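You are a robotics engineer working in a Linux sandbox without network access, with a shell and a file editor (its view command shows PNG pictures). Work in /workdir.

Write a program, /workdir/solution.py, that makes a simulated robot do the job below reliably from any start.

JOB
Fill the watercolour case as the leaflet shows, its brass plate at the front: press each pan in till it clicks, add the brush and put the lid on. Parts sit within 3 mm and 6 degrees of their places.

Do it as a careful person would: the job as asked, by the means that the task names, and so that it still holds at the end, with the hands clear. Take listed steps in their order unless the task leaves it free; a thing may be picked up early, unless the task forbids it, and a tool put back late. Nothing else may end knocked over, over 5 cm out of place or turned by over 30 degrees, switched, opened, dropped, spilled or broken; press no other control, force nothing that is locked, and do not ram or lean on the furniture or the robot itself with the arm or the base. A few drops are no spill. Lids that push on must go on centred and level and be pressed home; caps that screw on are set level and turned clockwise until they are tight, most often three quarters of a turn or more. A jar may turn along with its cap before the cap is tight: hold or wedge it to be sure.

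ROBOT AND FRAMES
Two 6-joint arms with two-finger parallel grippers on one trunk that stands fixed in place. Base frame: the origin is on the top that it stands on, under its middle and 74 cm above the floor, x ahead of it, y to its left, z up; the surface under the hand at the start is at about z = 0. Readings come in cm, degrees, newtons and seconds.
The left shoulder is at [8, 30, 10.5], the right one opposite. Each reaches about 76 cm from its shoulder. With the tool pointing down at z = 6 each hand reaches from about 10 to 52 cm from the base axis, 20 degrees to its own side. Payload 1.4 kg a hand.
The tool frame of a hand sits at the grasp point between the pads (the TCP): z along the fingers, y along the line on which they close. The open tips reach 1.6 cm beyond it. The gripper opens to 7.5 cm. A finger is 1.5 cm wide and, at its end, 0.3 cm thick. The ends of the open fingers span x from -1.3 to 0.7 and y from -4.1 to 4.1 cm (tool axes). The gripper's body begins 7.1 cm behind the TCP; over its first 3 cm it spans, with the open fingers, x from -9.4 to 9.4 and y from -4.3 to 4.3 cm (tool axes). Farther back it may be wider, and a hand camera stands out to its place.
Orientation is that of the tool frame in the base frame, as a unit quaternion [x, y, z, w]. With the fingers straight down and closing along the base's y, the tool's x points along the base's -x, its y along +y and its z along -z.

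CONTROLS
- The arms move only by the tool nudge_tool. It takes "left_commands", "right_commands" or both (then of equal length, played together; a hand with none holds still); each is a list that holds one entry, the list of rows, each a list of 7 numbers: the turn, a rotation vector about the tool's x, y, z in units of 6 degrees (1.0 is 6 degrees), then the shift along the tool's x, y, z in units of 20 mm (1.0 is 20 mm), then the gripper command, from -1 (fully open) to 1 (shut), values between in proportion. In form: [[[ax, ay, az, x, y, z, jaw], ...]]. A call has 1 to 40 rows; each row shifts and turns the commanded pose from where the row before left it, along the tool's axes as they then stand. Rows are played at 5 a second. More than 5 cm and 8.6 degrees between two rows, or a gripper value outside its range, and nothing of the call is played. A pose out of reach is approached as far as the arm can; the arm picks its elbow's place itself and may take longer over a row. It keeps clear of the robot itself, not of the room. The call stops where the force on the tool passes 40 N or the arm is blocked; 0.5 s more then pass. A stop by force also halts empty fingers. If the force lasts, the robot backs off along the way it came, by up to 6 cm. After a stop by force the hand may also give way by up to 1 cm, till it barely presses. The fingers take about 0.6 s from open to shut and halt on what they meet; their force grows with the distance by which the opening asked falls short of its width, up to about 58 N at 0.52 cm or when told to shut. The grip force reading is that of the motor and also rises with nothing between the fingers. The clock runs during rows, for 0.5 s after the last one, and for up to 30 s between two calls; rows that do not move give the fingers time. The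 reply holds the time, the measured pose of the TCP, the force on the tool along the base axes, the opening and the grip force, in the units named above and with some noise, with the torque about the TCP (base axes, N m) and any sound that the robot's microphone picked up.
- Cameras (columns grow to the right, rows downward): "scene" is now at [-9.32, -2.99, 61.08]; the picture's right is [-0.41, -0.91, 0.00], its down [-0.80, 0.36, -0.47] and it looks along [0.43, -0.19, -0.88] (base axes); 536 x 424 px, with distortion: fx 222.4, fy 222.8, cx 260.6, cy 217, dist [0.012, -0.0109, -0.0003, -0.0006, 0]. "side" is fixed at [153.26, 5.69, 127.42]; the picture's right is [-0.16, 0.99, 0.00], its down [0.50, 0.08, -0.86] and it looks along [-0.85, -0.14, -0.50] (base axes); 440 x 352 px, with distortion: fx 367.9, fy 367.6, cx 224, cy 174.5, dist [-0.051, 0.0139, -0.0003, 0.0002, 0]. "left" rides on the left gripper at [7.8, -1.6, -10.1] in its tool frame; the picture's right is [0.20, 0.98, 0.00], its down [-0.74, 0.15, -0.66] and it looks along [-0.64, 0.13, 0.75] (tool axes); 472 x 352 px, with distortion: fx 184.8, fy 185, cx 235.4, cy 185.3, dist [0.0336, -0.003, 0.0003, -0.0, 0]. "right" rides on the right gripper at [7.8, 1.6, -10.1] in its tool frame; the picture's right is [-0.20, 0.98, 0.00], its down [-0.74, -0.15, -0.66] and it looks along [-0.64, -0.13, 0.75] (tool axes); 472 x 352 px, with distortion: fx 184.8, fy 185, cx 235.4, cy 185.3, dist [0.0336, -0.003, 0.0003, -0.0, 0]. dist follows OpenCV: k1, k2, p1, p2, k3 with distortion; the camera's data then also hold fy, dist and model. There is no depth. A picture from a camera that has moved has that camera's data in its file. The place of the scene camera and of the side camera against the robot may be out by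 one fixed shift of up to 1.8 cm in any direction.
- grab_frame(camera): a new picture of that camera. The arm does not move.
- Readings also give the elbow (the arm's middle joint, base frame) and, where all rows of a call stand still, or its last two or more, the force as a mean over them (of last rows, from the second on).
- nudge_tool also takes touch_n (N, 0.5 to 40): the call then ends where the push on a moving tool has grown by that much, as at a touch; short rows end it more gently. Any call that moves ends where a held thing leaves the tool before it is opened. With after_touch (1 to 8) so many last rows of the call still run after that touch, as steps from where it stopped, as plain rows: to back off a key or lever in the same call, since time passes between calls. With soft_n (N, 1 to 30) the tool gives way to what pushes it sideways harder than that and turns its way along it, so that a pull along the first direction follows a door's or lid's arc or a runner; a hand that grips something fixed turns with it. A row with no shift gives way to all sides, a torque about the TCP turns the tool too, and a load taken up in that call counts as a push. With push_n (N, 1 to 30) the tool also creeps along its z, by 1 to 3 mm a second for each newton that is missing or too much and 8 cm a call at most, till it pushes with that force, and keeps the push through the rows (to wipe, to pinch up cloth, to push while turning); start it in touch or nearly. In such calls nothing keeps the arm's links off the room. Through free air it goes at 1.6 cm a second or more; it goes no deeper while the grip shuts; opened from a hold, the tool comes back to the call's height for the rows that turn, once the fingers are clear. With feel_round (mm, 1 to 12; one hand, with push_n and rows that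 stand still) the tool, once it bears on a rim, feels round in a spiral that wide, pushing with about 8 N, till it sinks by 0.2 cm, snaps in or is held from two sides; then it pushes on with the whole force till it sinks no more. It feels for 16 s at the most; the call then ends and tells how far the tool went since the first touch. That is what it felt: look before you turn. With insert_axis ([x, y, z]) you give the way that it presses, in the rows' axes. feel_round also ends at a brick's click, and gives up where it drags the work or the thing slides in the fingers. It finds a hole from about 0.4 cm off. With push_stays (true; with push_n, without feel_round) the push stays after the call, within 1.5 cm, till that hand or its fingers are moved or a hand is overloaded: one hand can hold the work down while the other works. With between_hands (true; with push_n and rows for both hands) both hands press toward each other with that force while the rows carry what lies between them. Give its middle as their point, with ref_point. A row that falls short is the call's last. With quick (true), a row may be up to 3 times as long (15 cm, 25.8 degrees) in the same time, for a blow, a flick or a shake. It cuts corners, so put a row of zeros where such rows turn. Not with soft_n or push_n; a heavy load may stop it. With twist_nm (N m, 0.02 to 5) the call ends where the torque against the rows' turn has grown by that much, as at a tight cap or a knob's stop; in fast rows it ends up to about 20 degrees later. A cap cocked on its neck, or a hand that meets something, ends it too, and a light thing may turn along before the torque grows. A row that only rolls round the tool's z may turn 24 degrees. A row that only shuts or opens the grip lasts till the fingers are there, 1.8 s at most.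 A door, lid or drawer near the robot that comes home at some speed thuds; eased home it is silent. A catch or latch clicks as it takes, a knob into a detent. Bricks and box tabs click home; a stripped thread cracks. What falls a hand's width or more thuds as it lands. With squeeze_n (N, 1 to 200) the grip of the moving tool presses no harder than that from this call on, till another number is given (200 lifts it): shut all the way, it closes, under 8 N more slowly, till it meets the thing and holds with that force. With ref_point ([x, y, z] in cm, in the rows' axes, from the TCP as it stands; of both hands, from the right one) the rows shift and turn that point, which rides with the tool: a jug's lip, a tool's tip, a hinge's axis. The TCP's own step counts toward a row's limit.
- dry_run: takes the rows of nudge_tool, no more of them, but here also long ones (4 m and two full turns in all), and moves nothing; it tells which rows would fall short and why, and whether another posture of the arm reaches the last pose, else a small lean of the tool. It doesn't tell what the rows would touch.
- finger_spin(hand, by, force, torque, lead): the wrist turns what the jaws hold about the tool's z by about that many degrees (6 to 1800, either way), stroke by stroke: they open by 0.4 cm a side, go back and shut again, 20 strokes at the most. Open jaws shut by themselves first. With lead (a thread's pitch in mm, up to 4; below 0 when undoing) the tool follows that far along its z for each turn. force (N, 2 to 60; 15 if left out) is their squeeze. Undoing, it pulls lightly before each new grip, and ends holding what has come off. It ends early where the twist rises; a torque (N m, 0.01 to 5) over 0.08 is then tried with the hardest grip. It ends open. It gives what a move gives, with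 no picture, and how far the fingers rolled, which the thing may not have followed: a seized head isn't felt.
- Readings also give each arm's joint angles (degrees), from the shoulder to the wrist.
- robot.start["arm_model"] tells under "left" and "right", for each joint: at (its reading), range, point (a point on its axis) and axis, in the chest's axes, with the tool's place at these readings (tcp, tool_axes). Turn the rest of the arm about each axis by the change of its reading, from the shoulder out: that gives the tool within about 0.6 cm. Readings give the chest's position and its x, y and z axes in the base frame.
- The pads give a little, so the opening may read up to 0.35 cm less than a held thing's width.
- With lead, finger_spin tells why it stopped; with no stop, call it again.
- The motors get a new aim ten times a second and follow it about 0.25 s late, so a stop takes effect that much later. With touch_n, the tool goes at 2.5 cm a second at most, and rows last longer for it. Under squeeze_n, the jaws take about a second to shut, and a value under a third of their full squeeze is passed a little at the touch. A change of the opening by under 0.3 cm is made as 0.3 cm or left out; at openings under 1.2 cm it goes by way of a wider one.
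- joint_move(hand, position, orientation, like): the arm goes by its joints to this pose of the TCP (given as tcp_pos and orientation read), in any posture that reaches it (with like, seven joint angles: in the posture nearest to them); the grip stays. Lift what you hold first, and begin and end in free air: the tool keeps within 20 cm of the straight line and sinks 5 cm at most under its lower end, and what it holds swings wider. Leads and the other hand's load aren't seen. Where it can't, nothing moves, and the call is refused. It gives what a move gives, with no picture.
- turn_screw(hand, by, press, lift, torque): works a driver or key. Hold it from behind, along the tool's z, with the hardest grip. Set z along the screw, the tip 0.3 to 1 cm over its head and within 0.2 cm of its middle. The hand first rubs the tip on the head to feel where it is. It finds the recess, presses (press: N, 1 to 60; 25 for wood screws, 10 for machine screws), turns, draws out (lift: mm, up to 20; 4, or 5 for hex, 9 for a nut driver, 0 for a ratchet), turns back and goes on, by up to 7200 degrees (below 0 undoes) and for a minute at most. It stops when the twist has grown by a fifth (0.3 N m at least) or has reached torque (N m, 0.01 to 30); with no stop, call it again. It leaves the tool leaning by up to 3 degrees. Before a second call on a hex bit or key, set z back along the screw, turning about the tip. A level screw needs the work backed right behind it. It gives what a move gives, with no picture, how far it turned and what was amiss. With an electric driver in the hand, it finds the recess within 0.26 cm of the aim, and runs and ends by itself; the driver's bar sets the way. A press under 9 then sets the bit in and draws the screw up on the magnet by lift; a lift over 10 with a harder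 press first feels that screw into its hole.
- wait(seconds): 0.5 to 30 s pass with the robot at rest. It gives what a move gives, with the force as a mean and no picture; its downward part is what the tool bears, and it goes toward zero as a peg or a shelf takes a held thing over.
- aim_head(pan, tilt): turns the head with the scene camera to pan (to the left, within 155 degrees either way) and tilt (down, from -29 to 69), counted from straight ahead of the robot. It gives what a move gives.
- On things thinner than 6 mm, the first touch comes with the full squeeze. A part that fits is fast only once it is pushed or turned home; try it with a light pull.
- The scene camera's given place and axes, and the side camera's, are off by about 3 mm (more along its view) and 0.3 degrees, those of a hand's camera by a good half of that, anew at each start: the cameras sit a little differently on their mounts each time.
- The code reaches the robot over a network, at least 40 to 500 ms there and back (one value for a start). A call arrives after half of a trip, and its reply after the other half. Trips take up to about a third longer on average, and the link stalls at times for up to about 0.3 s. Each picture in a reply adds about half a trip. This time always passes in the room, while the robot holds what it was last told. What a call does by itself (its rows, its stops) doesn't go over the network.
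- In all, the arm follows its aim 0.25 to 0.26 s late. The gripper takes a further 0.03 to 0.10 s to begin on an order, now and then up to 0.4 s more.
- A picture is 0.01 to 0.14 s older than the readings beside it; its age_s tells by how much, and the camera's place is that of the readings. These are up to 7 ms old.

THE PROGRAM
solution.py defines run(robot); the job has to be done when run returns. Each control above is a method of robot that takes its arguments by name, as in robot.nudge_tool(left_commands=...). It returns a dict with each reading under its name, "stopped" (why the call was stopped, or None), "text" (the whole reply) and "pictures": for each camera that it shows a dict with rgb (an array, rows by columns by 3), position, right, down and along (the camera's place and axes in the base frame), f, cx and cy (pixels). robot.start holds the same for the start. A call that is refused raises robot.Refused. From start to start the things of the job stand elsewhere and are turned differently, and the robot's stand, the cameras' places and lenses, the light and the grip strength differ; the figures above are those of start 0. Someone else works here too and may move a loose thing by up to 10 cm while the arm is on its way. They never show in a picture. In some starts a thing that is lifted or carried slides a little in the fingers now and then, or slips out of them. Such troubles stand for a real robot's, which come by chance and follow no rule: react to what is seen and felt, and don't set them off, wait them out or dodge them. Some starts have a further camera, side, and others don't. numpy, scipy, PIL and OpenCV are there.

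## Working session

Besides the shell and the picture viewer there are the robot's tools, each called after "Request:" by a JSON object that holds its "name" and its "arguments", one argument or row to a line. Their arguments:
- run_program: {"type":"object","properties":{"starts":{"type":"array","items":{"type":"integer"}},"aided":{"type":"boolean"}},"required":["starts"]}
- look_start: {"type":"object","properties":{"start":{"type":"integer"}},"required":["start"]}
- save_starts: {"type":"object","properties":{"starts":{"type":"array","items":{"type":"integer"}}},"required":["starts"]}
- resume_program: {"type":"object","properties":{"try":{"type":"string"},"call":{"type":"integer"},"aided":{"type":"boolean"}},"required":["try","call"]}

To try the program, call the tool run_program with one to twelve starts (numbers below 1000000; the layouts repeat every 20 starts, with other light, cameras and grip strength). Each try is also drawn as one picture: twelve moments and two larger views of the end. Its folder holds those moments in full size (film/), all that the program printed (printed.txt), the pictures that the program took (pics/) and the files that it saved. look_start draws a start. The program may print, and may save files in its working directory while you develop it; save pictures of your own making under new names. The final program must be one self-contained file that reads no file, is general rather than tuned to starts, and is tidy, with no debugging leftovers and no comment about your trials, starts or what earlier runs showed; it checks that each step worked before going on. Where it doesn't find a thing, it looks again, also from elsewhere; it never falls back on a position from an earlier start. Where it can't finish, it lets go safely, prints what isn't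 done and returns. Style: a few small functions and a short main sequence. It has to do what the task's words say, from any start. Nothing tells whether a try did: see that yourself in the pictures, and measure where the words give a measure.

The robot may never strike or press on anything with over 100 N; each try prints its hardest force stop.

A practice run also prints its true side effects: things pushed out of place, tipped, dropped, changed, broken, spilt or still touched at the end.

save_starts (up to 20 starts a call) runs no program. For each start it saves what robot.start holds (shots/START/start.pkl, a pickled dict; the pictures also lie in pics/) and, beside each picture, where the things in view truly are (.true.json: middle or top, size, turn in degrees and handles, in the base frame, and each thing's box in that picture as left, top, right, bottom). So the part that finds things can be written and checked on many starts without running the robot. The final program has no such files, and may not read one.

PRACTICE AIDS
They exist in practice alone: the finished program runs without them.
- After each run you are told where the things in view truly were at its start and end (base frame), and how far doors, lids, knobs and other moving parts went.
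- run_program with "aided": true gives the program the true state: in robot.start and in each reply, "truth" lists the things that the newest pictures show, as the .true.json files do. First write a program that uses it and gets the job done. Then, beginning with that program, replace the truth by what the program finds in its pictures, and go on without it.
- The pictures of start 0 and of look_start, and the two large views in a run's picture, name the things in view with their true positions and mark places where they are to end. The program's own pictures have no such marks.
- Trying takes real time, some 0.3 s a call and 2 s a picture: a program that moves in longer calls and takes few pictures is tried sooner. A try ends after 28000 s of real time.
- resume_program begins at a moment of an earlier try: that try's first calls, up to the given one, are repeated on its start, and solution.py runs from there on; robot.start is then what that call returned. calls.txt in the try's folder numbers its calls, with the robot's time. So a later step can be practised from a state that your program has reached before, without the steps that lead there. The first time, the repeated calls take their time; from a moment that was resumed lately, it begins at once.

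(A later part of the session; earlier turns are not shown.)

```bash
cd /workdir && cat src/a_geo.py src/b_mod.py src/b_vis.py src/b_w_find.py
```

```text
"""Fills the watercolour case as its leaflet shows: twelve pans, then the brush, then the lid.

Things are modelled as coloured boxes. The head camera finds them roughly; the hand cameras fit
the models to their edges, which also tells how far the arm's readings are out. Lengths are in cm,
angles in degrees, and a pose is a 4 x 4 matrix.
"""
import itertools
from contextlib import suppress

import cv2
import numpy as np
from numpy.linalg import inv, norm
from scipy import ndimage
from scipy.optimize import least_squares
from scipy.spatial.transform import Rotation


class Trouble(Exception):
    """A step did not work."""


# ---------------------------------------------------------------- poses

def pose(position=(0, 0, 0), rotation=np.eye(3)):
    matrix = np.eye(4)
    matrix[:3, :3], matrix[:3, 3] = rotation, position
    return matrix


def shift(x=0, y=0, z=0):
    return pose((x, y, z))


def turn(axes, angles):
    return pose(rotation=Rotation.from_euler(axes, angles, degrees=True).as_matrix())


def flat(x, y, z, yaw):
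    return shift(x, y, z) @ turn("Z", yaw)


def twist(change):
    return pose(change[3:], Rotation.from_rotvec(change[:3], degrees=True).as_matrix())


def untwist(matrix):
    return np.r_[Rotation.from_matrix(matrix[:3, :3]).as_rotvec(degrees=True), matrix[:3, 3]]


def apply(matrix, points):
    return np.asarray(points, float) @ matrix[:3, :3].T + matrix[:3, 3]


def yaw_of(matrix):
    return np.degrees(np.arctan2(matrix[1, 0], matrix[0, 0]))


def tilt_of(matrix):
    return np.degrees(np.arccos(np.clip(matrix[2, 2], -1, 1)))


def level(matrix):
    return flat(*matrix[:3, 3], yaw_of(matrix))


def settled(matrix):
    """The pose of a thing that lies flat, unless it clearly leans."""
    return level(matrix) if tilt_of(matrix) < 6 else matrix


def wrap(angle):
    return (angle + 180) % 360 - 180


def apart(a, b):
    return norm(a[:2, 3] - b[:2, 3])


# ---------------------------------------------------------------- what the things look like

TABLE, WOOD, STEEL, PLASTIC, DARK = (185, 158, 120), (135, 85, 55), (190, 188, 183), (191, 185, 174), (60, 60, 60)
DULL, BEECH, LACQUER, HAIR = (110, 108, 105), (200, 125, 65), (155, 42, 45), (110, 70, 35)
PAINTS = {"white": (245, 236, 216), "yellow": (246, 203, 55), "orange": (237, 120, 48), "red": (189, 46, 46),
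          "pink": (255, 152, 180), "purple": (122, 80, 158), "blue": (56, 85, 156), "teal": (48, 151, 139),
          "green": (85, 160, 60), "brown": (117, 73, 48), "grey": (138, 135, 127), "black": (50, 48, 46)}
PAN_WIDTH, PAN_LENGTH, PAN_HEIGHT = 3.0, 4.4, 1.9
FLOOR, PLATE, CRADLE, WALL = 1.2, 1.7, 2.65, 3.8   # heights in the case; the brush's axis lies at CRADLE
PITCH = 3.8      # between the pockets of a row, and from the middle to each row
LIP = .5         # the lid reaches this far down into the case
BOARD, RESTS = .9, 2.2   # heights of the boards that the parts lie on, and of the brush's axis


def block(x, y, z, colour):
    return np.array(list(itertools.product(x, y, z)), float), colour


def both(half):
    return -half, half


def placed(where, solids):
    return [(apply(where, corners), colour) for corners, colour in solids]


def frame(x, y, thickness, height, colour):
    return [solid for s in (-1, 1) for solid in (block(both(x), ((y - thickness) * s, y * s), (0, height), colour),
                                                 block(((x - thickness) * s, x * s), both(y), (0, height), colour))]


def pan_model(colour):
    x, y, paint = PAN_WIDTH / 2, PAN_LENGTH / 2, tuple(.85 * value for value in PAINTS[colour])   # in the hand's shade
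    return [block(both(x - .15), both(y - .15), (0, .8), PLASTIC), block(both(x), both(y), (.8, 1.73), paint),
            block(both(x), both(y), (1.73, 1.75), PLASTIC), block(both(x - .15), both(y - .15), (1.75, PAN_HEIGHT), paint)]


def pocket(colour):
    """Where the leaflet puts a pan. The case's x runs along it and its y to the back, away from the brass plate."""
    row, column = divmod(list(PAINTS).index(colour), 6)
    return shift((column - 2.5) * PITCH, PITCH * (1 - 2 * row), FLOOR)


def case_model(seated=()):
    sheet, x, y = (FLOOR + .1, PLATE), 1.54, 2.24
    steel = DULL if len(seated) == len(PAINTS) else STEEL   # the pans and the lid shade it
    solids = frame(12.5, 8.8, .78, WALL, WOOD)
    solids += [block(both(12.5), both(8.8), (0, sheet[0]), WOOD), block(both(11.7), both(PITCH - y), sheet, steel)]
    solids += [block((i * PITCH - PITCH / 2 + x, i * PITCH + PITCH / 2 - x), both(8), sheet, steel) for i in range(-2, 3)]
    for s in (-1, 1):
        solids += [block(both(11.72), ((PITCH + y) * s, 8.02 * s), sheet, steel),
                   block(((2.5 * PITCH + x) * s, 11.72 * s), both(8.02), sheet, steel)]
    return solids + [solid for colour in seated for solid in placed(pocket(colour), pan_model(colour)[1:])]


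def lid_model():
    """What shows of the clear lid: its lip and its knob."""
    knob = [block(both(r), both(.414 * r), z, BEECH) for r, z in ((1, (.8, 2.05)), (1.4, (2.05, 3.5)))]
    return frame(11.65, 7.92, .42, LIP, BEECH) + [solid for k in range(4) for solid in placed(turn("Z", 45 * k), knob)]


def brush_model():
    """x points to the bristles."""
    radii = [(-9.59, .31), (-2.39, .55), (4.57, .5), (7.08, .36), (7.79, .45), (9.31, .05)]
    return [(np.array([(x, i * r, j * r * .4) for x, r in ends for i in (-1, 1) for j in (-1, 1)]), colour)
            for *ends, colour in zip(radii, radii[1:], (LACQUER, LACQUER, STEEL, HAIR, HAIR))]


def finger_model(gap):
    """The two fingertips, then the two roots, in the tool frame."""
    levels = [(1.47, -.48, .67, .26), (-1.6, -3.0, .71, .78), (-6.8, -5.2, 2.1, 2.0)]  # z, least x, most x, thickness
    return [(np.array([(level[i], side * (gap / 2 + j * level[3]), level[0])
                       for i in (1, 2) for j in (0, 1) for level in levels[k:k + 2]]), DARK)
            for k in (0, 1) for side in (-1, 1)]


# ---------------------------------------------------------------- fitting models to pictures

EDGES = np.array([(i, j) for i, j in itertools.combinations(range(8), 2) if i ^ j in (1, 2, 4)])
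FACES = np.array([[0, 1, 2], [4, 5, 6], [0, 1, 4], [2, 3, 6], [0, 2, 4], [1, 3, 5]])  # the top comes last
SHADES = np.array([.62, .62, .62, .62, .62, 1])
SHADED = WOOD, BEECH, STEEL, DULL, DARK, LACQUER, HAIR   # the sides of a pan look no darker than its top
CONTRAST = np.float32([[2, -2, 0], [0, -1.5, 1.5], [1 / 3, 1 / 3, 1 / 3]]).T / 130


def camera_pose(data):
    axes = np.array([data["right"], data["down"], data["along"]]).T
    return pose(data["position"], Rotation.from_matrix(axes).as_matrix())


def sample(image, pixels):
    pixels = pixels.astype(np.float32)
    return cv2.remap(image, pixels[..., 0], pixels[..., 1], cv2.INTER_LINEAR)


def tones(rgb):
    """Redness, yellowness and brightness, on a log scale."""
    return np.log(np.asarray(rgb, float) + 20) @ np.array([[1, -1, 0], [0, 1, -1], [1 / 3] * 3]).T


def alike(rgb, colour):
    wanted = tones(colour)
    spread = .06 + .16 * norm(wanted[:2])
    return np.exp(-np.square((tones(rgb) - wanted) / [spread, spread, .3]).sum(-1) / 2)


class Picture:
    """An undistorted picture with its colours balanced on the wooden top, and its camera's pose."""

    def __init__(self, data):
        self.lens = np.array([[data["f"], 0, data["cx"]], [0, data.get("fy", data["f"]), data["cy"]], [0, 0, 1.0]])
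        distortion = np.array(data.get("dist", np.zeros(5)), float)
        self.rgb = cv2.undistort(np.float32(data["rgb"]), self.lens, distortion)
        for _ in range(3):
            coarse = self.rgb[::4, ::4].reshape(-1, 3)
            wooden = alike(coarse, TABLE)
            self.rgb *= TABLE / np.median(coarse[wooden >= np.quantile(wooden, .75)], axis=0)
        inside = cv2.undistort(np.ones(self.rgb.shape[:2], np.uint8), self.lens, distortion)
        self.clear = cv2.erode(inside, np.ones((9, 9)), borderValue=0)
        self.place = camera_pose(data)
        self.in_the_way = []

    def project(self, points):
        seen = apply(inv(self.place), points) @ self.lens.T
        return seen[..., :2] / np.maximum(seen[..., 2:], .1)

    def rays(self, pixels):
        return np.dstack([pixels, np.ones(pixels.shape[:2])]) @ (self.place[:3, :3] @ inv(self.lens)).T

    def hide(self, solids, margin):
        """Leaves the pixels that the solids cover out of all fits."""
        covered = np.zeros_like(self.clear)
        for corners, _ in solids:
            cv2.fillConvexPoly(covered, cv2.convexHull(np.int32(self.project(corners).round())), 1)
        self.clear[cv2.dilate(covered, np.ones((2 * margin + 1,) * 2)) > 0] = 0

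    def render(self, solids, pixels):
        """Depth and colour that the solids would show at these pixels."""
        rays = self.rays(pixels).reshape(-1, 3).astype(np.float32)
        u, v = pixels.reshape(-1, 2).T.copy()
        depth, colours = np.full(len(rays), 1e3), np.full((len(rays), 3), TABLE, np.float32)
        for corners, colour in solids:
            outline = self.project(corners)
            low, high = outline.min(0), outline.max(0)
            near = np.flatnonzero((u > low[0]) & (u < high[0]) & (v > low[1]) & (v < high[1]))
            a, b, c = corners[FACES.T]
            normals = np.cross(b - a, c - a)
            normals *= np.sign(((a - corners.mean(0)) * normals).sum(1))[:, None]
            slopes = normals @ rays[near].T + 1e-12
            meets = ((a - self.place[:3, 3]) * normals).sum(1)[:, None] / slopes
            entries = np.where(slopes < 0, meets, 0)
            entry = entries.max(0)
            hit = (entry < np.where(slopes > 0, meets, 1e3).min(0)) & (entry < depth[near])
            depth[near[hit]] = entry[hit]
            colours[near[hit]] = SHADES[entries[:, hit].argmax(0), None] * colour if colour in SHADED else colour
        return depth.reshape(pixels.shape[:2]), colours.reshape(*pixels.shape[:2], 3)

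    def mismatch(self, solids):
        """How unlike the picture is to these solids on the bare top."""
        pixels = np.dstack(np.meshgrid(*(np.arange(2., size, 4) for size in self.clear.shape[::-1])))
        difference = (self.render(solids, pixels)[1] - sample(self.rgb, pixels)) @ CONTRAST
        return np.sum(np.minimum(norm(difference, axis=2), 1) * sample(self.clear, pixels))


def edge_points(solids, spacing):
    ends = np.concatenate([corners[EDGES] for corners, _ in solids])
    spans = ends[:, 1] - ends[:, 0]
    counts = (norm(spans, axis=1) / spacing).astype(int)
    which = np.repeat(np.arange(len(ends)), counts)
    share = (np.concatenate([np.arange(count) for count in counts]) + .5) / counts[which]
    return ends[which, 0] + share[:, None] * spans[which], spans[which]


def match_edges(picture, solids, around, reach, spacing):
    """For points on the visible edges: how well the picture matches at each half pixel across the edge."""
    points, spans = edge_points(solids, spacing)
    pixels = picture.project(points)
    along = picture.project(points + .01 * spans) - pixels
    along /= norm(along, axis=1, keepdims=True) + 1e-9
    across = along[:, ::-1] * [1, -1]
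    scene = solids + around + picture.in_the_way

    def strip(keep, steps):
        return pixels[keep, None] + np.asarray(steps)[:, None] * across[keep, None]

    keep = np.flatnonzero(sample(picture.clear, pixels[None])[0])
    if len(keep):
        depth, colours = picture.render(scene, strip(keep, [-.1, .1]))
        visible = depth.min(1) > apply(inv(picture.place), points[keep])[:, 2] - .1
        keep = keep[visible & (norm((colours[:, 0] - colours[:, 1]) @ CONTRAST, axis=1) > .25)]
    if len(keep) < 12:
        return None
    window = np.hanning(21)[1:-1]
    model = ndimage.gaussian_filter1d(picture.render(scene, strip(keep, np.arange(-4.75, 5, .5)))[1], 2, axis=1)
    model = np.diff(model @ CONTRAST, axis=1) * window[:, None]
    line = strip(keep, np.arange(-4.75 - reach, 5 + reach, .5))
    seen = sum(sample(picture.rgb, line + k * along[keep, None]) for k in (-1, 0, 1)) @ CONTRAST / 3
    seen = np.lib.stride_tricks.sliding_window_view(np.diff(seen, axis=1), len(window), axis=1)
    size = norm(model, axis=(1, 2))[:, None] + 1e-6
    response = np.einsum("nsck,nkc->ns", seen, model) / size
    likeness = response / (np.sqrt(np.einsum("nsck,k->ns", seen ** 2, window)) + .15 * size)
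    return points[keep], across[keep], response, likeness


def nearest_peaks(response, likeness, expected, width):
    """Where each edge point is seen, near where it is expected, and with what weight."""
    steps = (np.arange(1, response.shape[1] - 1) - (response.shape[1] - 1) / 2) / 2
    before, here, after = response[:, :-2], response[:, 1:-1], response[:, 2:]
    merit = (here > before) * (here >= after) * np.clip(likeness[:, 1:-1] - .2, 0, 1)
    best = np.arange(len(here)), (merit * np.exp(-((steps - expected[:, None]) / width) ** 2 / 4.5)).argmax(1)
    found = steps[best[1]] + np.clip((before - after)[best] / np.minimum((before - 2 * here + after)[best], -1e-9), -1, 1) / 4
    return found, merit[best] / (1 + ((found - expected) / width) ** 2) ** 2


def fit(picture, guess, solids, play, off=.6, around=()):
    """The pose at which the solids match the picture, and the share of their edges that then do.

    play says how far the guess may be out: three turns and three shifts, in the thing's own axes.
    The edges are sought up to off cm from where the guess puts them.
    """
    scale = picture.lens[0, 0] / norm(guess[:3, 3] - picture.place[:3, 3])
    spacing = np.clip(np.ptp(np.vstack([corners for corners, _ in solids])) / 8, 1.6, 3) / scale
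    change, prior, share = np.zeros(6), np.diag(1 / np.square(play)), 0
    for reach in (int(np.clip(off * scale, 5, 20)), 4, 3):
        start, current = change, guess @ twist(change)
        matched = match_edges(picture, placed(current, solids), list(around), reach, spacing)
        if matched is None:
            return current, 0
        points, across, response, likeness = matched
        own, pixels = apply(inv(current), points), picture.project(points)

        def moved(trial):
            return ((picture.project(apply(guess @ twist(trial), own)) - pixels) * across).sum(1)

        slopes = np.stack([moved(start + step) * 1e3 for step in np.eye(6) * 1e-3], 1)
        expected = np.zeros(len(points))
        if reach > 4:   # first slide the thing in its own plane to where most edges match
            shifts = np.mgrid[-1.4:1.4:37j, -1.4:1.4:37j].reshape(2, -1).T @ slopes[:, 3:5].T * off
            columns = np.clip(np.rint(2 * (shifts + reach)).astype(int), -1, 4 * reach + 1)
            merits = np.pad(np.maximum(likeness, 0), ((0, 0), (0, 1)))
            expected = shifts[merits[np.arange(len(points)), columns].sum(1).argmax()]
        for width in (4, 3, 2, 1.5, 1) if reach > 4 else (1.5, 1, .8, .8):
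            found, weight = nearest_peaks(response, likeness, expected, width)
            change = change + np.linalg.solve(slopes.T @ (slopes * weight[:, None]) + prior,
                                              slopes.T @ (weight * (found - moved(change))) - prior @ change)
            expected = moved(change)
        share = np.mean(weight > .15)
    return guess @ twist(change), share


# ---------------------------------------------------------------- finding things

CELL = 1 / 3   # of the views from above in which things are looked for


def patches(picture, colour, shape, centre, radius):
    """Where a level rectangle (length, width, border, height) of this colour may be: (score, pose), best first."""
    length, width, border, height = shape
    span = np.arange(-round(length / 2 / CELL) - 12, round(length / 2 / CELL) + 13) * CELL
    steps = np.arange(-radius + span[0], radius + span[-1], CELL)
    grid = np.dstack(np.meshgrid(centre[0] + steps, centre[1] + steps, height))
    pixels = picture.project(grid)
    valid = np.float64(sample(picture.clear, pixels))
    found = alike(sample(picture.rgb, pixels), colour) * valid
    yaws, scores = np.arange(0, 180, min(10, 100 / length)), []
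    for yaw in yaws:
        own = abs(apply(turn("Z", -yaw), np.dstack(np.meshgrid(span, span, 0))))
        inside = np.minimum(length / 2 - own[..., 0], width / 2 - own[..., 1])
        inside = np.minimum(inside, border - inside)
        means = [cv2.filter2D(found, -1, mask / mask.sum()) / np.maximum(cv2.filter2D(valid, -1, mask / mask.sum()), .6)
                 for mask in (np.clip(inside / CELL + .5, 0, 1), (inside < -.4) & (inside > -1.4))]
        scores.append(means[0] - means[1])
    best = np.max(scores, 0) * (norm(grid[..., :2] - centre[:2], axis=2) < radius)
    peaks = np.argwhere((best > .12) & (best == ndimage.maximum_filter(best, 9)))
    return sorted(((best[i, j], flat(*grid[i, j], yaws[np.argmax([score[i, j] for score in scores])])) for i, j in peaks),
                  key=lambda patch: -patch[0])


def best_fit(picture, guesses, solids, play, off, least):
    where, share = max((fit(picture, guess, solids, play, off) for guess in guesses), key=lambda f: f[1], default=(None, 0))
    return where if share > least else None


def brass_first(picture, case):
    """The case's pose, turned round if the yellower of its two long walls is at the back."""
    strip = np.dstack(np.meshgrid(np.linspace(-2, 2, 9), [-8.3, -8.6], WALL))
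    turned = [case, case @ turn("Z", 180)]
    pixels = [picture.project(apply(where, strip)) for where in turned]
    front, back = (np.median(tones(sample(picture.rgb, p)) @ [-1, 1, 0] * sample(picture.clear, p)) for p in pixels)
    return turned[int(back > front)] if max(front, back) > .1 else None


def find_case(picture, near, radius, solids):
    rings, play = patches(picture, WOOD, (25.4, 18, 1.4, 3), near, radius)[:3], (2, 2, 4, 2, 2, 1)
    guesses = [where @ flat(0, 0, -3, yaw) for _, where in rings for yaw in (0, 180)]
    case = best_fit(picture, guesses, solids, play, 2, .25)
    case = None if case is None else brass_first(picture, case)
    return None if case is None else best_fit(picture, [case], solids, play, .6, .45)


def find_lid(picture, near, radius):
    guesses = [where @ flat(0, 0, -3.2, yaw) for height in (BOARD, WALL)
               for _, where in patches(picture, BEECH, (2.8, 2.8, 9, height + 3.2), near, radius)[:2] for yaw in range(0, 180, 12)]
    lid = best_fit(picture, guesses, lid_model(), (2, 2, 6, 1, 1, 1), 1.5, .25)
    return None if lid is None else best_fit(picture, [lid], lid_model(), (2, 2, 2, 1, 1, 1), .6, .45)


def find_brush(picture, near, radius):
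    guesses = [where @ turn("Z", yaw) @ shift(x) for _, where in patches(picture, LACQUER, (14, 1, 9, RESTS), near, radius)[:2]
               for yaw in (0, 180) for x in (-1.5, .5, 2.5, 4.5)]
    return best_fit(picture, guesses, brush_model(), (.1, 2, 4, 1.5, 1, .6), 1.5, .45)


def pan_guesses(picture, near, radius, colour, least):
    """Where a pan may be by its colour alone, the likeliest place first."""
    found = patches(picture, PAINTS[colour], (4.1, 2.7, 9, BOARD + PAN_HEIGHT), near, radius)
    return [where @ flat(0, 0, -PAN_HEIGHT, 90) for score, where in found[:5] if score > least]
```

```bash
cd /workdir && cat src/c_arm.py dev/hook.py dev/fault.py dev/mk.sh dev/sub.py dev/dv.py dev/t36.py
```

```text
# ---------------------------------------------------------------- the arms

UPPER_ARM, FOREARM, WRIST, TOOL = 26.4, (-6.0, 24.5), 7.4, (4.4, 0, 16.63)
LOWEST = np.array([-140, -60, 40, -80, -80, -115])   # an elbow stretched farther than this moves poorly
HIGHEST = np.array([140, 110, 165, 84, 80, 115])
FRICTION = np.array([.22, .55, .48, .36, .32, .34])   # by how much each joint trails its command
TIP = 1.6          # the fingertips lie this far beyond the TCP
FULL_GAP = 7.5
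CARRY = 8.0        # at this height of the TCP, a held thing clears everything


def grip(x=0, y=0, z=0, yaw=0, lean=0):
    """The tool's pose with its fingertips at this point. At yaw 0 the camera is toward -x; a negative lean lowers it."""
    return flat(x, y, z, yaw) @ turn("Y", 180 + lean) @ shift(z=-TIP)


class Linkage:
    """The geometry of one arm."""

    def __init__(self, hand):
        self.base = np.array([6.0, 30.0 if hand == "left" else -30.0, 10.5])

    def links(self, q):
        """The frames of the upper arm, the forearm and the tool."""
        upper = pose(self.base) @ turn("Z", q[0]) @ shift(2) @ turn("Y", q[1])
        fore = upper @ shift(z=UPPER_ARM) @ turn("Y", q[2])
        wrist = fore @ shift(FOREARM[0], 0, FOREARM[1]) @ turn("Y", q[3]) @ shift(z=WRIST)
        return upper, fore, wrist @ turn("XZ", q[4:]) @ pose(TOOL)

    def forward(self, q):
        return self.links(q)[2]

    def polar(self, tool):
        """Bearing, radius and height of the wrist, then the tool's pitch, swing and roll."""
        x, y, z = apply(tool, -np.array(TOOL)) - self.base
        bearing = np.degrees(np.arctan2(y, x))
        pitch, swing, roll = Rotation.from_matrix((turn("Z", -bearing) @ tool)[:3, :3]).as_euler("YXZ", degrees=True)
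        return np.array([bearing, np.hypot(x, y), z, pitch % 360, swing, roll])

    def joints(self, tool):
        bearing, r, z, pitch, swing, roll = self.polar(tool)
        r, z = r - 2 - WRIST * np.sin(np.radians(pitch)), z - WRIST * np.cos(np.radians(pitch))
        a, b = UPPER_ARM, np.hypot(*FOREARM)
        bend = np.arccos(np.clip((r * r + z * z - a * a - b * b) / (2 * a * b), -1, 1))
        shoulder = np.degrees(np.arctan2(r, z) - np.arctan2(b * np.sin(bend), a + b * np.cos(bend)))
        elbow = np.degrees(bend - np.arctan2(*FOREARM))
        return np.array([bearing, shoulder, elbow, pitch - shoulder - elbow, swing, roll])

    def path(self, start, end, step):
        """Poses from start to end that swing round the arm's base."""
        a, b = self.polar(start), self.polar(end)

        def between(t):
            p = a + (b - a) * t
            tool = pose(self.base) @ turn("Z", p[0]) @ shift(p[1], 0, p[2]) @ turn("YXZ", p[3:]) @ pose(TOOL)
            return shift(z=start[2, 3] + (end[2, 3] - start[2, 3]) * t - tool[2, 3]) @ tool

        parts = np.array([untwist(inv(between(t)) @ between(t + 1 / 8)) for t in np.arange(8) / 8])
        count = int(np.ceil(8 * max(norm(parts[:, :3], axis=1).max() / 7, norm(parts[:, 3:], axis=1).max() / step, .1)))
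        return [between(t) for t in np.linspace(0, 1, count + 1)[1:]]

    def solids(self, tool):
        upper, fore, tool = self.links(self.joints(tool))
        return (placed(upper, [block(both(5), both(5), (-5, 31), DARK)])
                + placed(fore, [block((-10, 4), both(5), (-4, 32), DARK)])
                + placed(tool, [block(both(9.4), both(5), (-24, -7), DARK), block((-4, 2), both(5.5), (-7, 2), DARK)])
                + placed(pose(self.base), [block(both(5), both(11), (-11, -9), DARK), block(both(5), both(5), (-9, 0), DARK)]))


class Arm(Linkage):
    """One arm with its hand and camera. Poses given to it are true ones: it allows for the offsets of its joints."""

    def __init__(self, robot, hand):
        super().__init__(hand)
        self.robot, self.hand = robot, hand
        self.note(robot.start)
        self.aim = self.home = self.reading   # aim is the commanded pose
        self.gap, self.clicked = FULL_GAP, False
        self.held = self.taken_at = None      # what it holds, in the tool frame, and the tool's pose when it took it
        self.caution = 0                      # added to all margins of reach
        self.mount = self.given_mount = inv(self.reading) @ camera_pose(robot.start["pictures"][hand])
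        self.offsets = np.zeros(6)
        slopes = self.slopes(lambda tool: tool[:3, 3])
        self.doubt = inv(np.eye(6) / 2 ** 2 + slopes.T @ slopes / .4 ** 2)

    def note(self, reply):
        rotation = Rotation.from_quat(reply[self.hand + "_orientation"]).as_matrix()
        self.reading, self.width = pose(reply[self.hand + "_tcp_pos"], rotation), reply[self.hand + "_finger_gap"]
        self.force = reply[self.hand + "_contact_force"][2]

    def tool(self):
        return self.forward(self.joints(self.reading) + self.offsets)

    def slack(self, tool):
        """About how many cm this pose is from the joints' limits, and from where fingers or camera meet a base."""
        q, foot, other_foot = self.joints(tool) - self.offsets, pose(self.base), pose(self.base * [1, -1, 1])
        return min(*(q - LOWEST) / [2, 2, 5, 2, 2, 2], *(HIGHEST - q) / 2, apart(tool, foot) - 14.5,
                   apart(tool @ self.mount, foot) - 10, apart(tool, other_foot) - 24)

    def reaches(self, tool, margin):
        return self.slack(tool) > margin + self.caution

    def eased(self, tool):
        """The pose, leant outward or drawn outward as little as brings it within reach."""
        outward = flat(*tool[:3, 3], self.polar(tool)[0])
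        near = apart(tool, pose(self.base)) < 25
        for amount in range(0, 45, 2):
            eased = outward @ (shift(amount / 4) if near else turn("Y", -amount)) @ inv(outward) @ tool
            if self.slack(eased) > 0:
                return eased
        return tool

    def play(self, aims, **options):
        """Sends the commanded pose through the given ones, a row each."""
        rows = []
        for aim in aims:
            change = untwist(inv(self.aim) @ aim)
            parts = 1 + int(max(norm(change[:3]) / 8.5, norm(change[3:]) / 4.9))
            rows += [[*(change / parts / [6, 6, 6, 2, 2, 2]).tolist(), 1 - 2 * self.gap / FULL_GAP]] * parts
            self.aim = self.aim @ np.linalg.matrix_power(twist(change / parts), parts)
        for first in range(0, len(rows), 40):
            self.send(rows[first:first + 40], options)

    def send(self, rows, options):
        try:
            reply = self.robot.nudge_tool(**{self.hand + "_commands": [rows]}, **options)
        except self.robot.Refused as refusal:
            self.aim = self.reading
            raise Trouble(refusal)
        self.note(reply)
        self.clicked = (self.clicked or "heard: snap" in reply["text"]) and "heard: pop" not in reply["text"]
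        slipped = self.held is not None and (self.width < .3 or "left the tool" in reply["text"])
        short = "out of reach" in reply["text"] and apart(self.aim, self.reading) > 2
        if slipped:
            self.held = None
        if short:
            self.caution = min(self.caution + .7, 2)
        if reply["stopped"] or slipped or short:
            self.aim = self.reading
            raise Trouble(reply["stopped"] or f"the {self.hand} hand " + ("lost its hold" if slipped else "fell short"))

    def move(self, *targets, step=1.5, free=True):
        """Goes through the targets, leading each joint by its friction. free says that the hand meets nothing."""
        poses = [self.reading]
        for target in targets:
            poses += self.path(poses[-1], self.forward(self.joints(target) - self.offsets), step)
        start = q = self.joints(poses[0])
        lead, aims = np.clip(self.joints(self.aim) - q, -FRICTION, FRICTION), []
        for goal in map(self.joints, poses[1:]):
            moving = abs(goal - q) > .06
            lead, q = np.where(moving, np.sign(goal - q) * FRICTION, lead), np.where(moving, goal, q)
            aims.append(self.forward(q + lead))
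        self.play(aims + aims[-1:] * 2 * free)
        if free:   # where the joints stopped otherwise than friction explains, weight or drift has shifted the aim
            q = self.joints(self.reading)
            lag = self.joints(self.aim) - q
            excess = lag - np.where(abs(q - start) > .12, lead, np.clip(lag, -FRICTION, FRICTION))
            self.aim = self.forward(q + lag - excess + .5 * np.clip(excess, -.4, .4))

    def settle(self, target, tolerance):
        """Goes to the target and takes out what the soft joints leave over; tolerance is along the tool's axes."""
        for tries_left in range(6, -1, -1):
            miss = untwist(inv(target) @ self.tool())
            if not tries_left or norm(miss[3:] / tolerance) < 1 and norm(miss[:3]) < 1.5:
                break
            self.move(target, step=1)
        if norm(miss[3:]) > .8:
            raise Trouble(f"the {self.hand} hand did not get to its place")

    def raised(self, tool):
        return self.eased(shift(z=max(CARRY - tool[2, 3], 0)) @ tool)

    def rise(self):
        now = self.tool()
        if now[2, 3] < CARRY - .8:
            self.move(self.eased(shift(z=min(2, CARRY - .8 - now[2, 3])) @ now), self.raised(now))

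    def travel(self, target):
        """Goes up, across and down to the target."""
        self.rise()
        self.move(self.raised(target), self.eased(target), step=3.5)

    def rest(self):
        if apart(self.tool(), self.home) > 3:
            self.travel(self.home)

    def press(self, target, force):
        """Leans on what is under the hand until it clicks or bears this force, and eases off."""
        for depth in (2.2, 3.4, 4.6):
            if not self.clicked and self.force < force:
                self.move(shift(z=-depth) @ target, step=1, free=False)
        self.move(self.tool(), free=False)

    def take(self, thing, hold, width, squeeze=50):
        """Grips a thing of this width; hold is the tool's pose in the thing's frame."""
        self.settle(thing @ hold, (.3, .3, .13))
        self.gap, self.taken_at, self.clicked = 0, self.tool(), False
        self.play([self.aim], squeeze_n=squeeze)
        if abs(self.width - width) > .45:
            raise Trouble("the fingers did not close on it")
        left_over = [0, 1, 0, 1, 0, 1]   # the pads square the thing up and centre it
        self.held = inv(hold @ twist(untwist(inv(thing @ hold) @ self.tool()) * left_over))

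    def release(self, opening=1.1):
        """Opens the fingers by so much, and lifts them clear."""
        self.held, self.gap = None, min(self.width + opening, FULL_GAP)
        self.play([self.aim])
        self.rise()

    def set_down(self, target):
        self.travel(shift(z=2.5) @ target)
        self.move(shift(z=-.15) @ target, step=.6, free=False)
        self.release()

    def slopes(self, measure):
        """How a measure of the tool's pose changes with each joint."""
        q = self.joints(self.reading) + self.offsets
        return np.stack([measure(self.forward(q + step)) - measure(self.forward(q - step)) for step in np.eye(6) / 2], 1)

    def learn(self, seen, height, spread):
        """Adjusts the offsets so that a thing seen at this pose stands level at its height; gives its pose anew."""
        relative = inv(self.tool()) @ seen

        def miss(tool):
            thing = tool @ relative
            return np.r_[np.degrees(thing[:2, 2]), thing[2, 3] - height]

        slopes = self.slopes(miss)
        self.doubt += np.eye(6) * .1 ** 2
        gain = self.doubt @ slopes.T @ inv(slopes @ self.doubt @ slopes.T + np.diag(np.square(spread)))
        self.offsets = self.offsets - gain @ miss(self.tool())
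        self.doubt -= gain @ slopes @ self.doubt
        return self.tool() @ relative

    def calibrate(self, data):
        """Finds where the camera truly sits, from the fingertips in its picture."""
        picture, fingers = Picture(data), finger_model(self.width)
        picture.place = self.mount
        picture.clear[205:] = 0
        where, share = fit(picture, np.eye(4), fingers[:2], (.1, .1, .1, .25, .25, .25), around=fingers[2:])
        if share > .6:
            self.mount = inv(where) @ self.mount

    def look(self):
        picture = Picture(self.robot.grab_frame(camera=self.hand)["pictures"][self.hand])
        self.reading = picture.place @ inv(self.given_mount)
        picture.place = self.tool() @ self.mount
        picture.clear[250:] = 0   # the gripper's body
        picture.in_the_way = placed(self.tool(), finger_model(self.width))
        picture.hide(picture.in_the_way, 2)
        return picture



# ======== dev hooks
import sys,pickle,os,time,traceback
np.set_printoptions(precision=2,suppress=True,linewidth=200,legacy='1.25')
def xyzy(T): return 'None' if T is None else '[%.2f %.2f %.2f | %.1f t%.1f]'%(*T[:3,3],yaw_of(T),tilt_of(T))
class Spy:
    def __init__(s,r): s.r=r;s.start=r.start;s.truth={t['name']:t for t in r.start.get('truth',[])};s.Refused=r.Refused;s.n=0;s.t=0;s.f=open('trace.txt','w',buffering=1)
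    def __getattr__(s,k):
        def f(**a):
            r=getattr(s.r,k)(**a);s.n+=1;s.last=r;s.t=r.get('time_s',s.t)
            for t in r.get('truth',[]) or []: s.truth[t['name']]=t
            if k=='nudge_tool':
                h='left' if 'left_commands' in a else 'right';rows=a[h+'_commands'][0]
                ex=[l for l in r['text'].split('\n') if not l.startswith(('left_','right_','chest','head','time_s','stops so far','right joints','left joints','hardest'))]
                s.f.write(f"{s.n} t{r['time_s']} {h} n{len(rows)} { {k:v for k,v in a.items() if 'commands' not in k} or ''} p{r[h+'_tcp_pos']} F{r[h+'_contact_force']} g{r[h+'_finger_gap']} {ex or ''}\n")
            return r
        return f
SPY=[None];DEPTH=[0];BENCH=[None]
def say(*a): SPY[0].f.write('  '*DEPTH[0]+'# '+' '.join(map(str,a))+'\n')
def tru(n):
    t=[v for k,v in SPY[0].truth.items() if n in k]
    return (t[0]['centre'],t[0]['yaw'],t[0]['tilt']) if t else ''
CUR=['']
def rel(n):
    t=[v for k,v in SPY[0].truth.items() if n in k];c=SPY[0].truth.get('watercolour case')
    return (apply(inv(flat(*c['centre'][:2],0,c['yaw'])),t[0]['centre']),wrap(t[0]['yaw']-c['yaw']),t[0]['tilt']) if t and c else ''
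def finally_truth(name,a):
    if name in("brush_offset","add_pan","fit_in",'bring_pan_near','press_with_fingertips','add_brush','add_lid'): say('truth',name,CUR[0],tru(CUR[0]),'rel',rel(CUR[0]))
def wrapfn(name):
    f=globals()[name]
    def g(*a,**k):
        say('>',name,SPY[0].n,*[x if isinstance(x,(str,int)) else xyzy(x) for x in a if isinstance(x,(str,int)) or getattr(x,'shape',0)==(4,4)])
        if name in('add_pan','add_brush','add_lid') and not DEPTH[0]:
            b=a[0];st={k:v for k,v in vars(b).items() if k not in('robot','left','right')}
            for h in('left','right'): st[h]={k:v for k,v in vars(getattr(b,h)).items() if k!='robot'};pass
            pickle.dump(st,open(f'state{SPY[0].n}.pkl','wb'))
        if name.startswith('add_'): CUR[0]=a[1]+' w' if name=='add_pan' else name[4:]
        DEPTH[0]+=1
        try: r=f(*a,**k)
        except Trouble as e: say('TROUBLE',name,e);finally_truth(name,a);raise
        finally: DEPTH[0]-=1
        finally_truth(name,a)
        if r is not None or name.startswith('find'): say('<',name,xyzy(r) if r is None or getattr(r,'shape',0)==(4,4) else r)
        return r
    g.__name__=name;globals()[name]=g
for n in 'get_bearings shift_case better_place take_pan bring_pan_near fit_in press_with_fingertips take_from_pocket slide_brush brush_offset lid_is_home add_pan take_brush add_brush add_lid let_go take_lid roll_pan'.split():
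    if n in globals(): wrapfn(n)
_fit=fit;QUIET=[0];PICS=[]
def fit(picture,guess,solids,*a,**k):
    T,q=_fit(picture,guess,solids,*a,**k)
    if not QUIET[0]: say('fit',len(solids),'q%.2f'%q,xyzy(T),'d',untwist(inv(guess)@T))
    return T,q
def quiet(name):
    f=globals()[name]
    def g(*a,**k):
        QUIET[0]+=1
        try: r=f(*a,**k)
        finally: QUIET[0]-=1
        say(name,xyzy(r))
        return r
    globals()[name]=g
for n in('find_case','find_lid','find_brush'): quiet(n)
_look=Arm.look
def look(self):
    p=_look(self);d=SPY[0].last['pictures'][self.hand]
    os.makedirs('log',exist_ok=True);pickle.dump(dict(data=d,place=p.place,tool=self.tool(),width=self.width,held=self.held,case=BENCH[0].case,seated=list(BENCH[0].seated),truth=dict(SPY[0].truth)),open(f'log/{SPY[0].n}.pkl','wb'))
    say('look',SPY[0].n,self.hand,xyzy(self.tool()),'off',self.offsets);return p
Arm.look=look
_move=Arm.move;MOVES=[]
def move(self,*t,**k):
    q0=self.joints(self.reading);a0=self.joints(self.aim);sag=0
    try: _move(self,*t,**k)
    finally:
        MOVES.append((SPY[0].n,self.hand,k.get('free',True),q0,a0,self.joints(t[-1])-self.offsets,self.joints(self.aim),self.joints(self.reading),sag))
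        say('miss',(self.tool()-t[-1])[:3,3]) if k.get('step',1)<3 else None
Arm.move=move
_init=Bench.__init__
def init(self,robot): _init(self,robot);BENCH[0]=self
Bench.__init__=init
_run=run
def run(robot):
    SPY[0]=Spy(robot);t0=time.process_time()
    try: (globals().get('experiment') or _run)(SPY[0])
    except Exception: print(traceback.format_exc()[-900:]);say(traceback.format_exc())
    pickle.dump(MOVES,open('moves.pkl','wb'));say('END cpu',round(time.process_time()-t0))

# ======== injected faults (development only)
RNG=[None];ARMED=[0]
def rng():
    if RNG[0] is None: RNG[0]=np.random.default_rng(int(abs(sum(SPY[0].start['pictures']['scene']['position']))*1000)+SEED)
    return RNG[0]
SEED=0;P_DROP={'pan':.3,'brush':.7,'lid':.7};P_RIM=.2;RIM=[None]
_att=attempt
def attempt(step,bench,*c):
    kind=step.__name__[4:];ARMED[0]=rng().random()<P_DROP.get(kind,0)
    RIM[0]=shift(*(.75*np.array([[1,0],[-1,0],[0,1],[0,-1],[.8,.8],[-.8,.8]][rng().integers(6)]))) if kind=='pan' and not ARMED[0] and rng().random()<P_RIM else None
    return _att(step,bench,*c)
_send=Arm.send
def send(self,rows,options):
    if ARMED[0] and self.held is not None and self.gap==0 and len(rows)>6 and np.abs(np.array(rows)[:,3:5]).sum()>3:
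        ARMED[0]=0;k=rng().integers(1,len(rows)+1);_send(self,rows[:k],options);key=self.hand+'_commands'
        self.robot.nudge_tool(**{key:[[[0]*6+[1-2*min(self.width+.5,7.5)/7.5]]*4]})
        self.note(self.robot.nudge_tool(**{key:[[[0]*6+[1]]*4]}));self.held=None;self.aim=self.reading
        self.robot.grab_frame(camera='scene');say('INJECT drop',CUR[0],xyzy(self.tool()),tru(CUR[0]),'rel',rel(CUR[0]))
        raise Trouble('injected drop')
    _send(self,rows,options)
Arm.send=send
_sh=Bench.sight_held
def sight_held(self,*a):
    _sh(self,*a)
    if RIM[0] is not None and not self.mishaps and self.right.tool()[2,3]<7.1: self.right.held=self.right.held@RIM[0];say('INJECT rim',RIM[0][:2,3])
Bench.sight_held=sight_held
cd /workdir; (cat src/*.py; for f in "$@"; do cat $f; done) > solution.py
def sub(p,old,new):
    s=open(p).read();assert s.count(old)==1,(p,old,s.count(old));open(p,'w').write(s.replace(old,new))
def between(p,a,b,new):
    s=open(p).read();assert s.count(a)==1,(a,s.count(a));i=s.index(a);k=s.index(b,i);open(p,'w').write(s[:i]+new+s[k:])
g,m,v,f,a,j=['/workdir/src/'+x+'.py' for x in('a_geo','b_mod','b_vis','b_w_find','c_arm','d_job')]
import sys,pickle,json,time,os
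DEBUG=[]
for f in sorted(os.listdir('/workdir/src')):
    if f[0]<'x': exec(compile(open('/workdir/src/'+f).read().replace('        share = np.mean(weight > .15)\n','        share = np.mean(weight > .15);DEBUG[:] = pixels + expected[:, None] * across, weight, found - expected, own, across\n'),f,'exec'))
from mont import mont
np.set_printoptions(precision=2,suppress=True,linewidth=200)
def rd(r,h): return pose(r[h+'_tcp_pos'],Rotation.from_quat(r[h+'_orientation']).as_matrix())
def draw(pic,z=2,crop=None,text='',flip=True,dots=None):
    im=cv2.resize(np.uint8(np.clip(pic.rgb[...,::-1],0,255)),None,fx=z,fy=z,interpolation=cv2.INTER_CUBIC)
    for D in (dots if dots is not None else [DEBUG]):
        if D:
            for p,w in zip(D[0],D[1]): cv2.circle(im,tuple(np.rint((p+.5)*z-.5).astype(int).tolist()),1,(0,255,0) if w>.15 else (0,0,255),-1)
    if crop is not None: im=cv2.getRectSubPix(im,(int(crop[2]*z),int(crop[3]*z)),(float(crop[0]*z),float(crop[1]*z)))
    if flip: im=im[::-1,::-1].copy()
    cv2.putText(im,text,(5,22),0,.7,(0,255,255),2);return im
def start(s): return pickle.load(open(f'/workdir/shots/{s}/start.pkl','rb'))
def truth(s):
    t={}
    for c in ('scene','left','right','side'):
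        p=f'/workdir/shots/{s}/pics/000_{c}.true.json'
        if os.path.exists(p):
            for x in json.load(open(p))['things']: t[x['name']]=x
    return t
def refine(items,make,g,keys,iters=4,play=(3,3,3,2,2,2),spacing=.25,sg=.3):
    """items: [pic,pose,around]; returns refined geometry. The prior on poses stays at the first guess."""
    g=dict(g);first=[i[1] for i in items]
    for it in range(iters):
        H=np.eye(len(keys))/sg**2;b=np.zeros(len(keys));qs=[]
        for item,T0 in zip(items,first):
            pic,T,ar=item[:3];S=make(g,item);T,q=fit(pic,T0,S,play,ar,(8,3,3),spacing);item[1]=T;qs.append(q)
            if q<.3: continue
            px,w,r,own,n=DEBUG;P=edge_points(S,spacing)[0]
            from scipy.spatial import cKDTree
            idx=cKDTree(P).query(own)[1];u=pic.project(apply(T,own))
            pr=lambda T,P:((pic.project(apply(T,P))-u)*n).sum(1)
            Jp=np.stack([pr(T@twist(e),own)*1e3 for e in np.eye(6)*1e-3],1);Jg=[]
            for k in keys:
                P2=edge_points(make({**g,k:g[k]+1e-6},item),spacing)[0]
                if len(P2)!=len(P): P2=2*P-edge_points(make({**g,k:g[k]-1e-6},item),spacing)[0]
                Jg.append(pr(T,own+(P2-P)[idx]*1e3)*1e3)
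            Jg=np.array(Jg).T;W=w[:,None];Pr=np.diag(1/np.square(play))
            A=inv(Jp.T@(W*Jp)+Pr);C=Jg.T@(W*Jp)
            H+=Jg.T@(W*Jg)-C@A@C.T;b+=Jg.T@(w*r)-C@A@(Jp.T@(w*r)-Pr@untwist(inv(T0)@T))
        for k,v in zip(keys,np.linalg.solve(H,b)): g[k]+=v
        print(it,round(np.mean(qs),3),{k:round(float(g[k]),3) for k in keys})
    return g
from dv import *
def load(run,n):
    d=pickle.load(open(f'/workdir/runs/{run}/log/{n}.pkl','rb'));p=Picture(d['data']);p.place=d['place'];p.in_the_way=placed(d['tool'],finger_model(d['width']));p.clear[250:]=0;p.hide(p.in_the_way,2);return p,d
if __name__=='__main__':
  ims=[]
  for n in (23,30,37,53):
    p,d=load('015_start4',n);ims.append(draw(p,1.5,text=str(n),dots=[]))
  cv2.imwrite('/tmp/a.png',np.vstack([np.hstack(ims[:2]),np.hstack(ims[2:])]))
```

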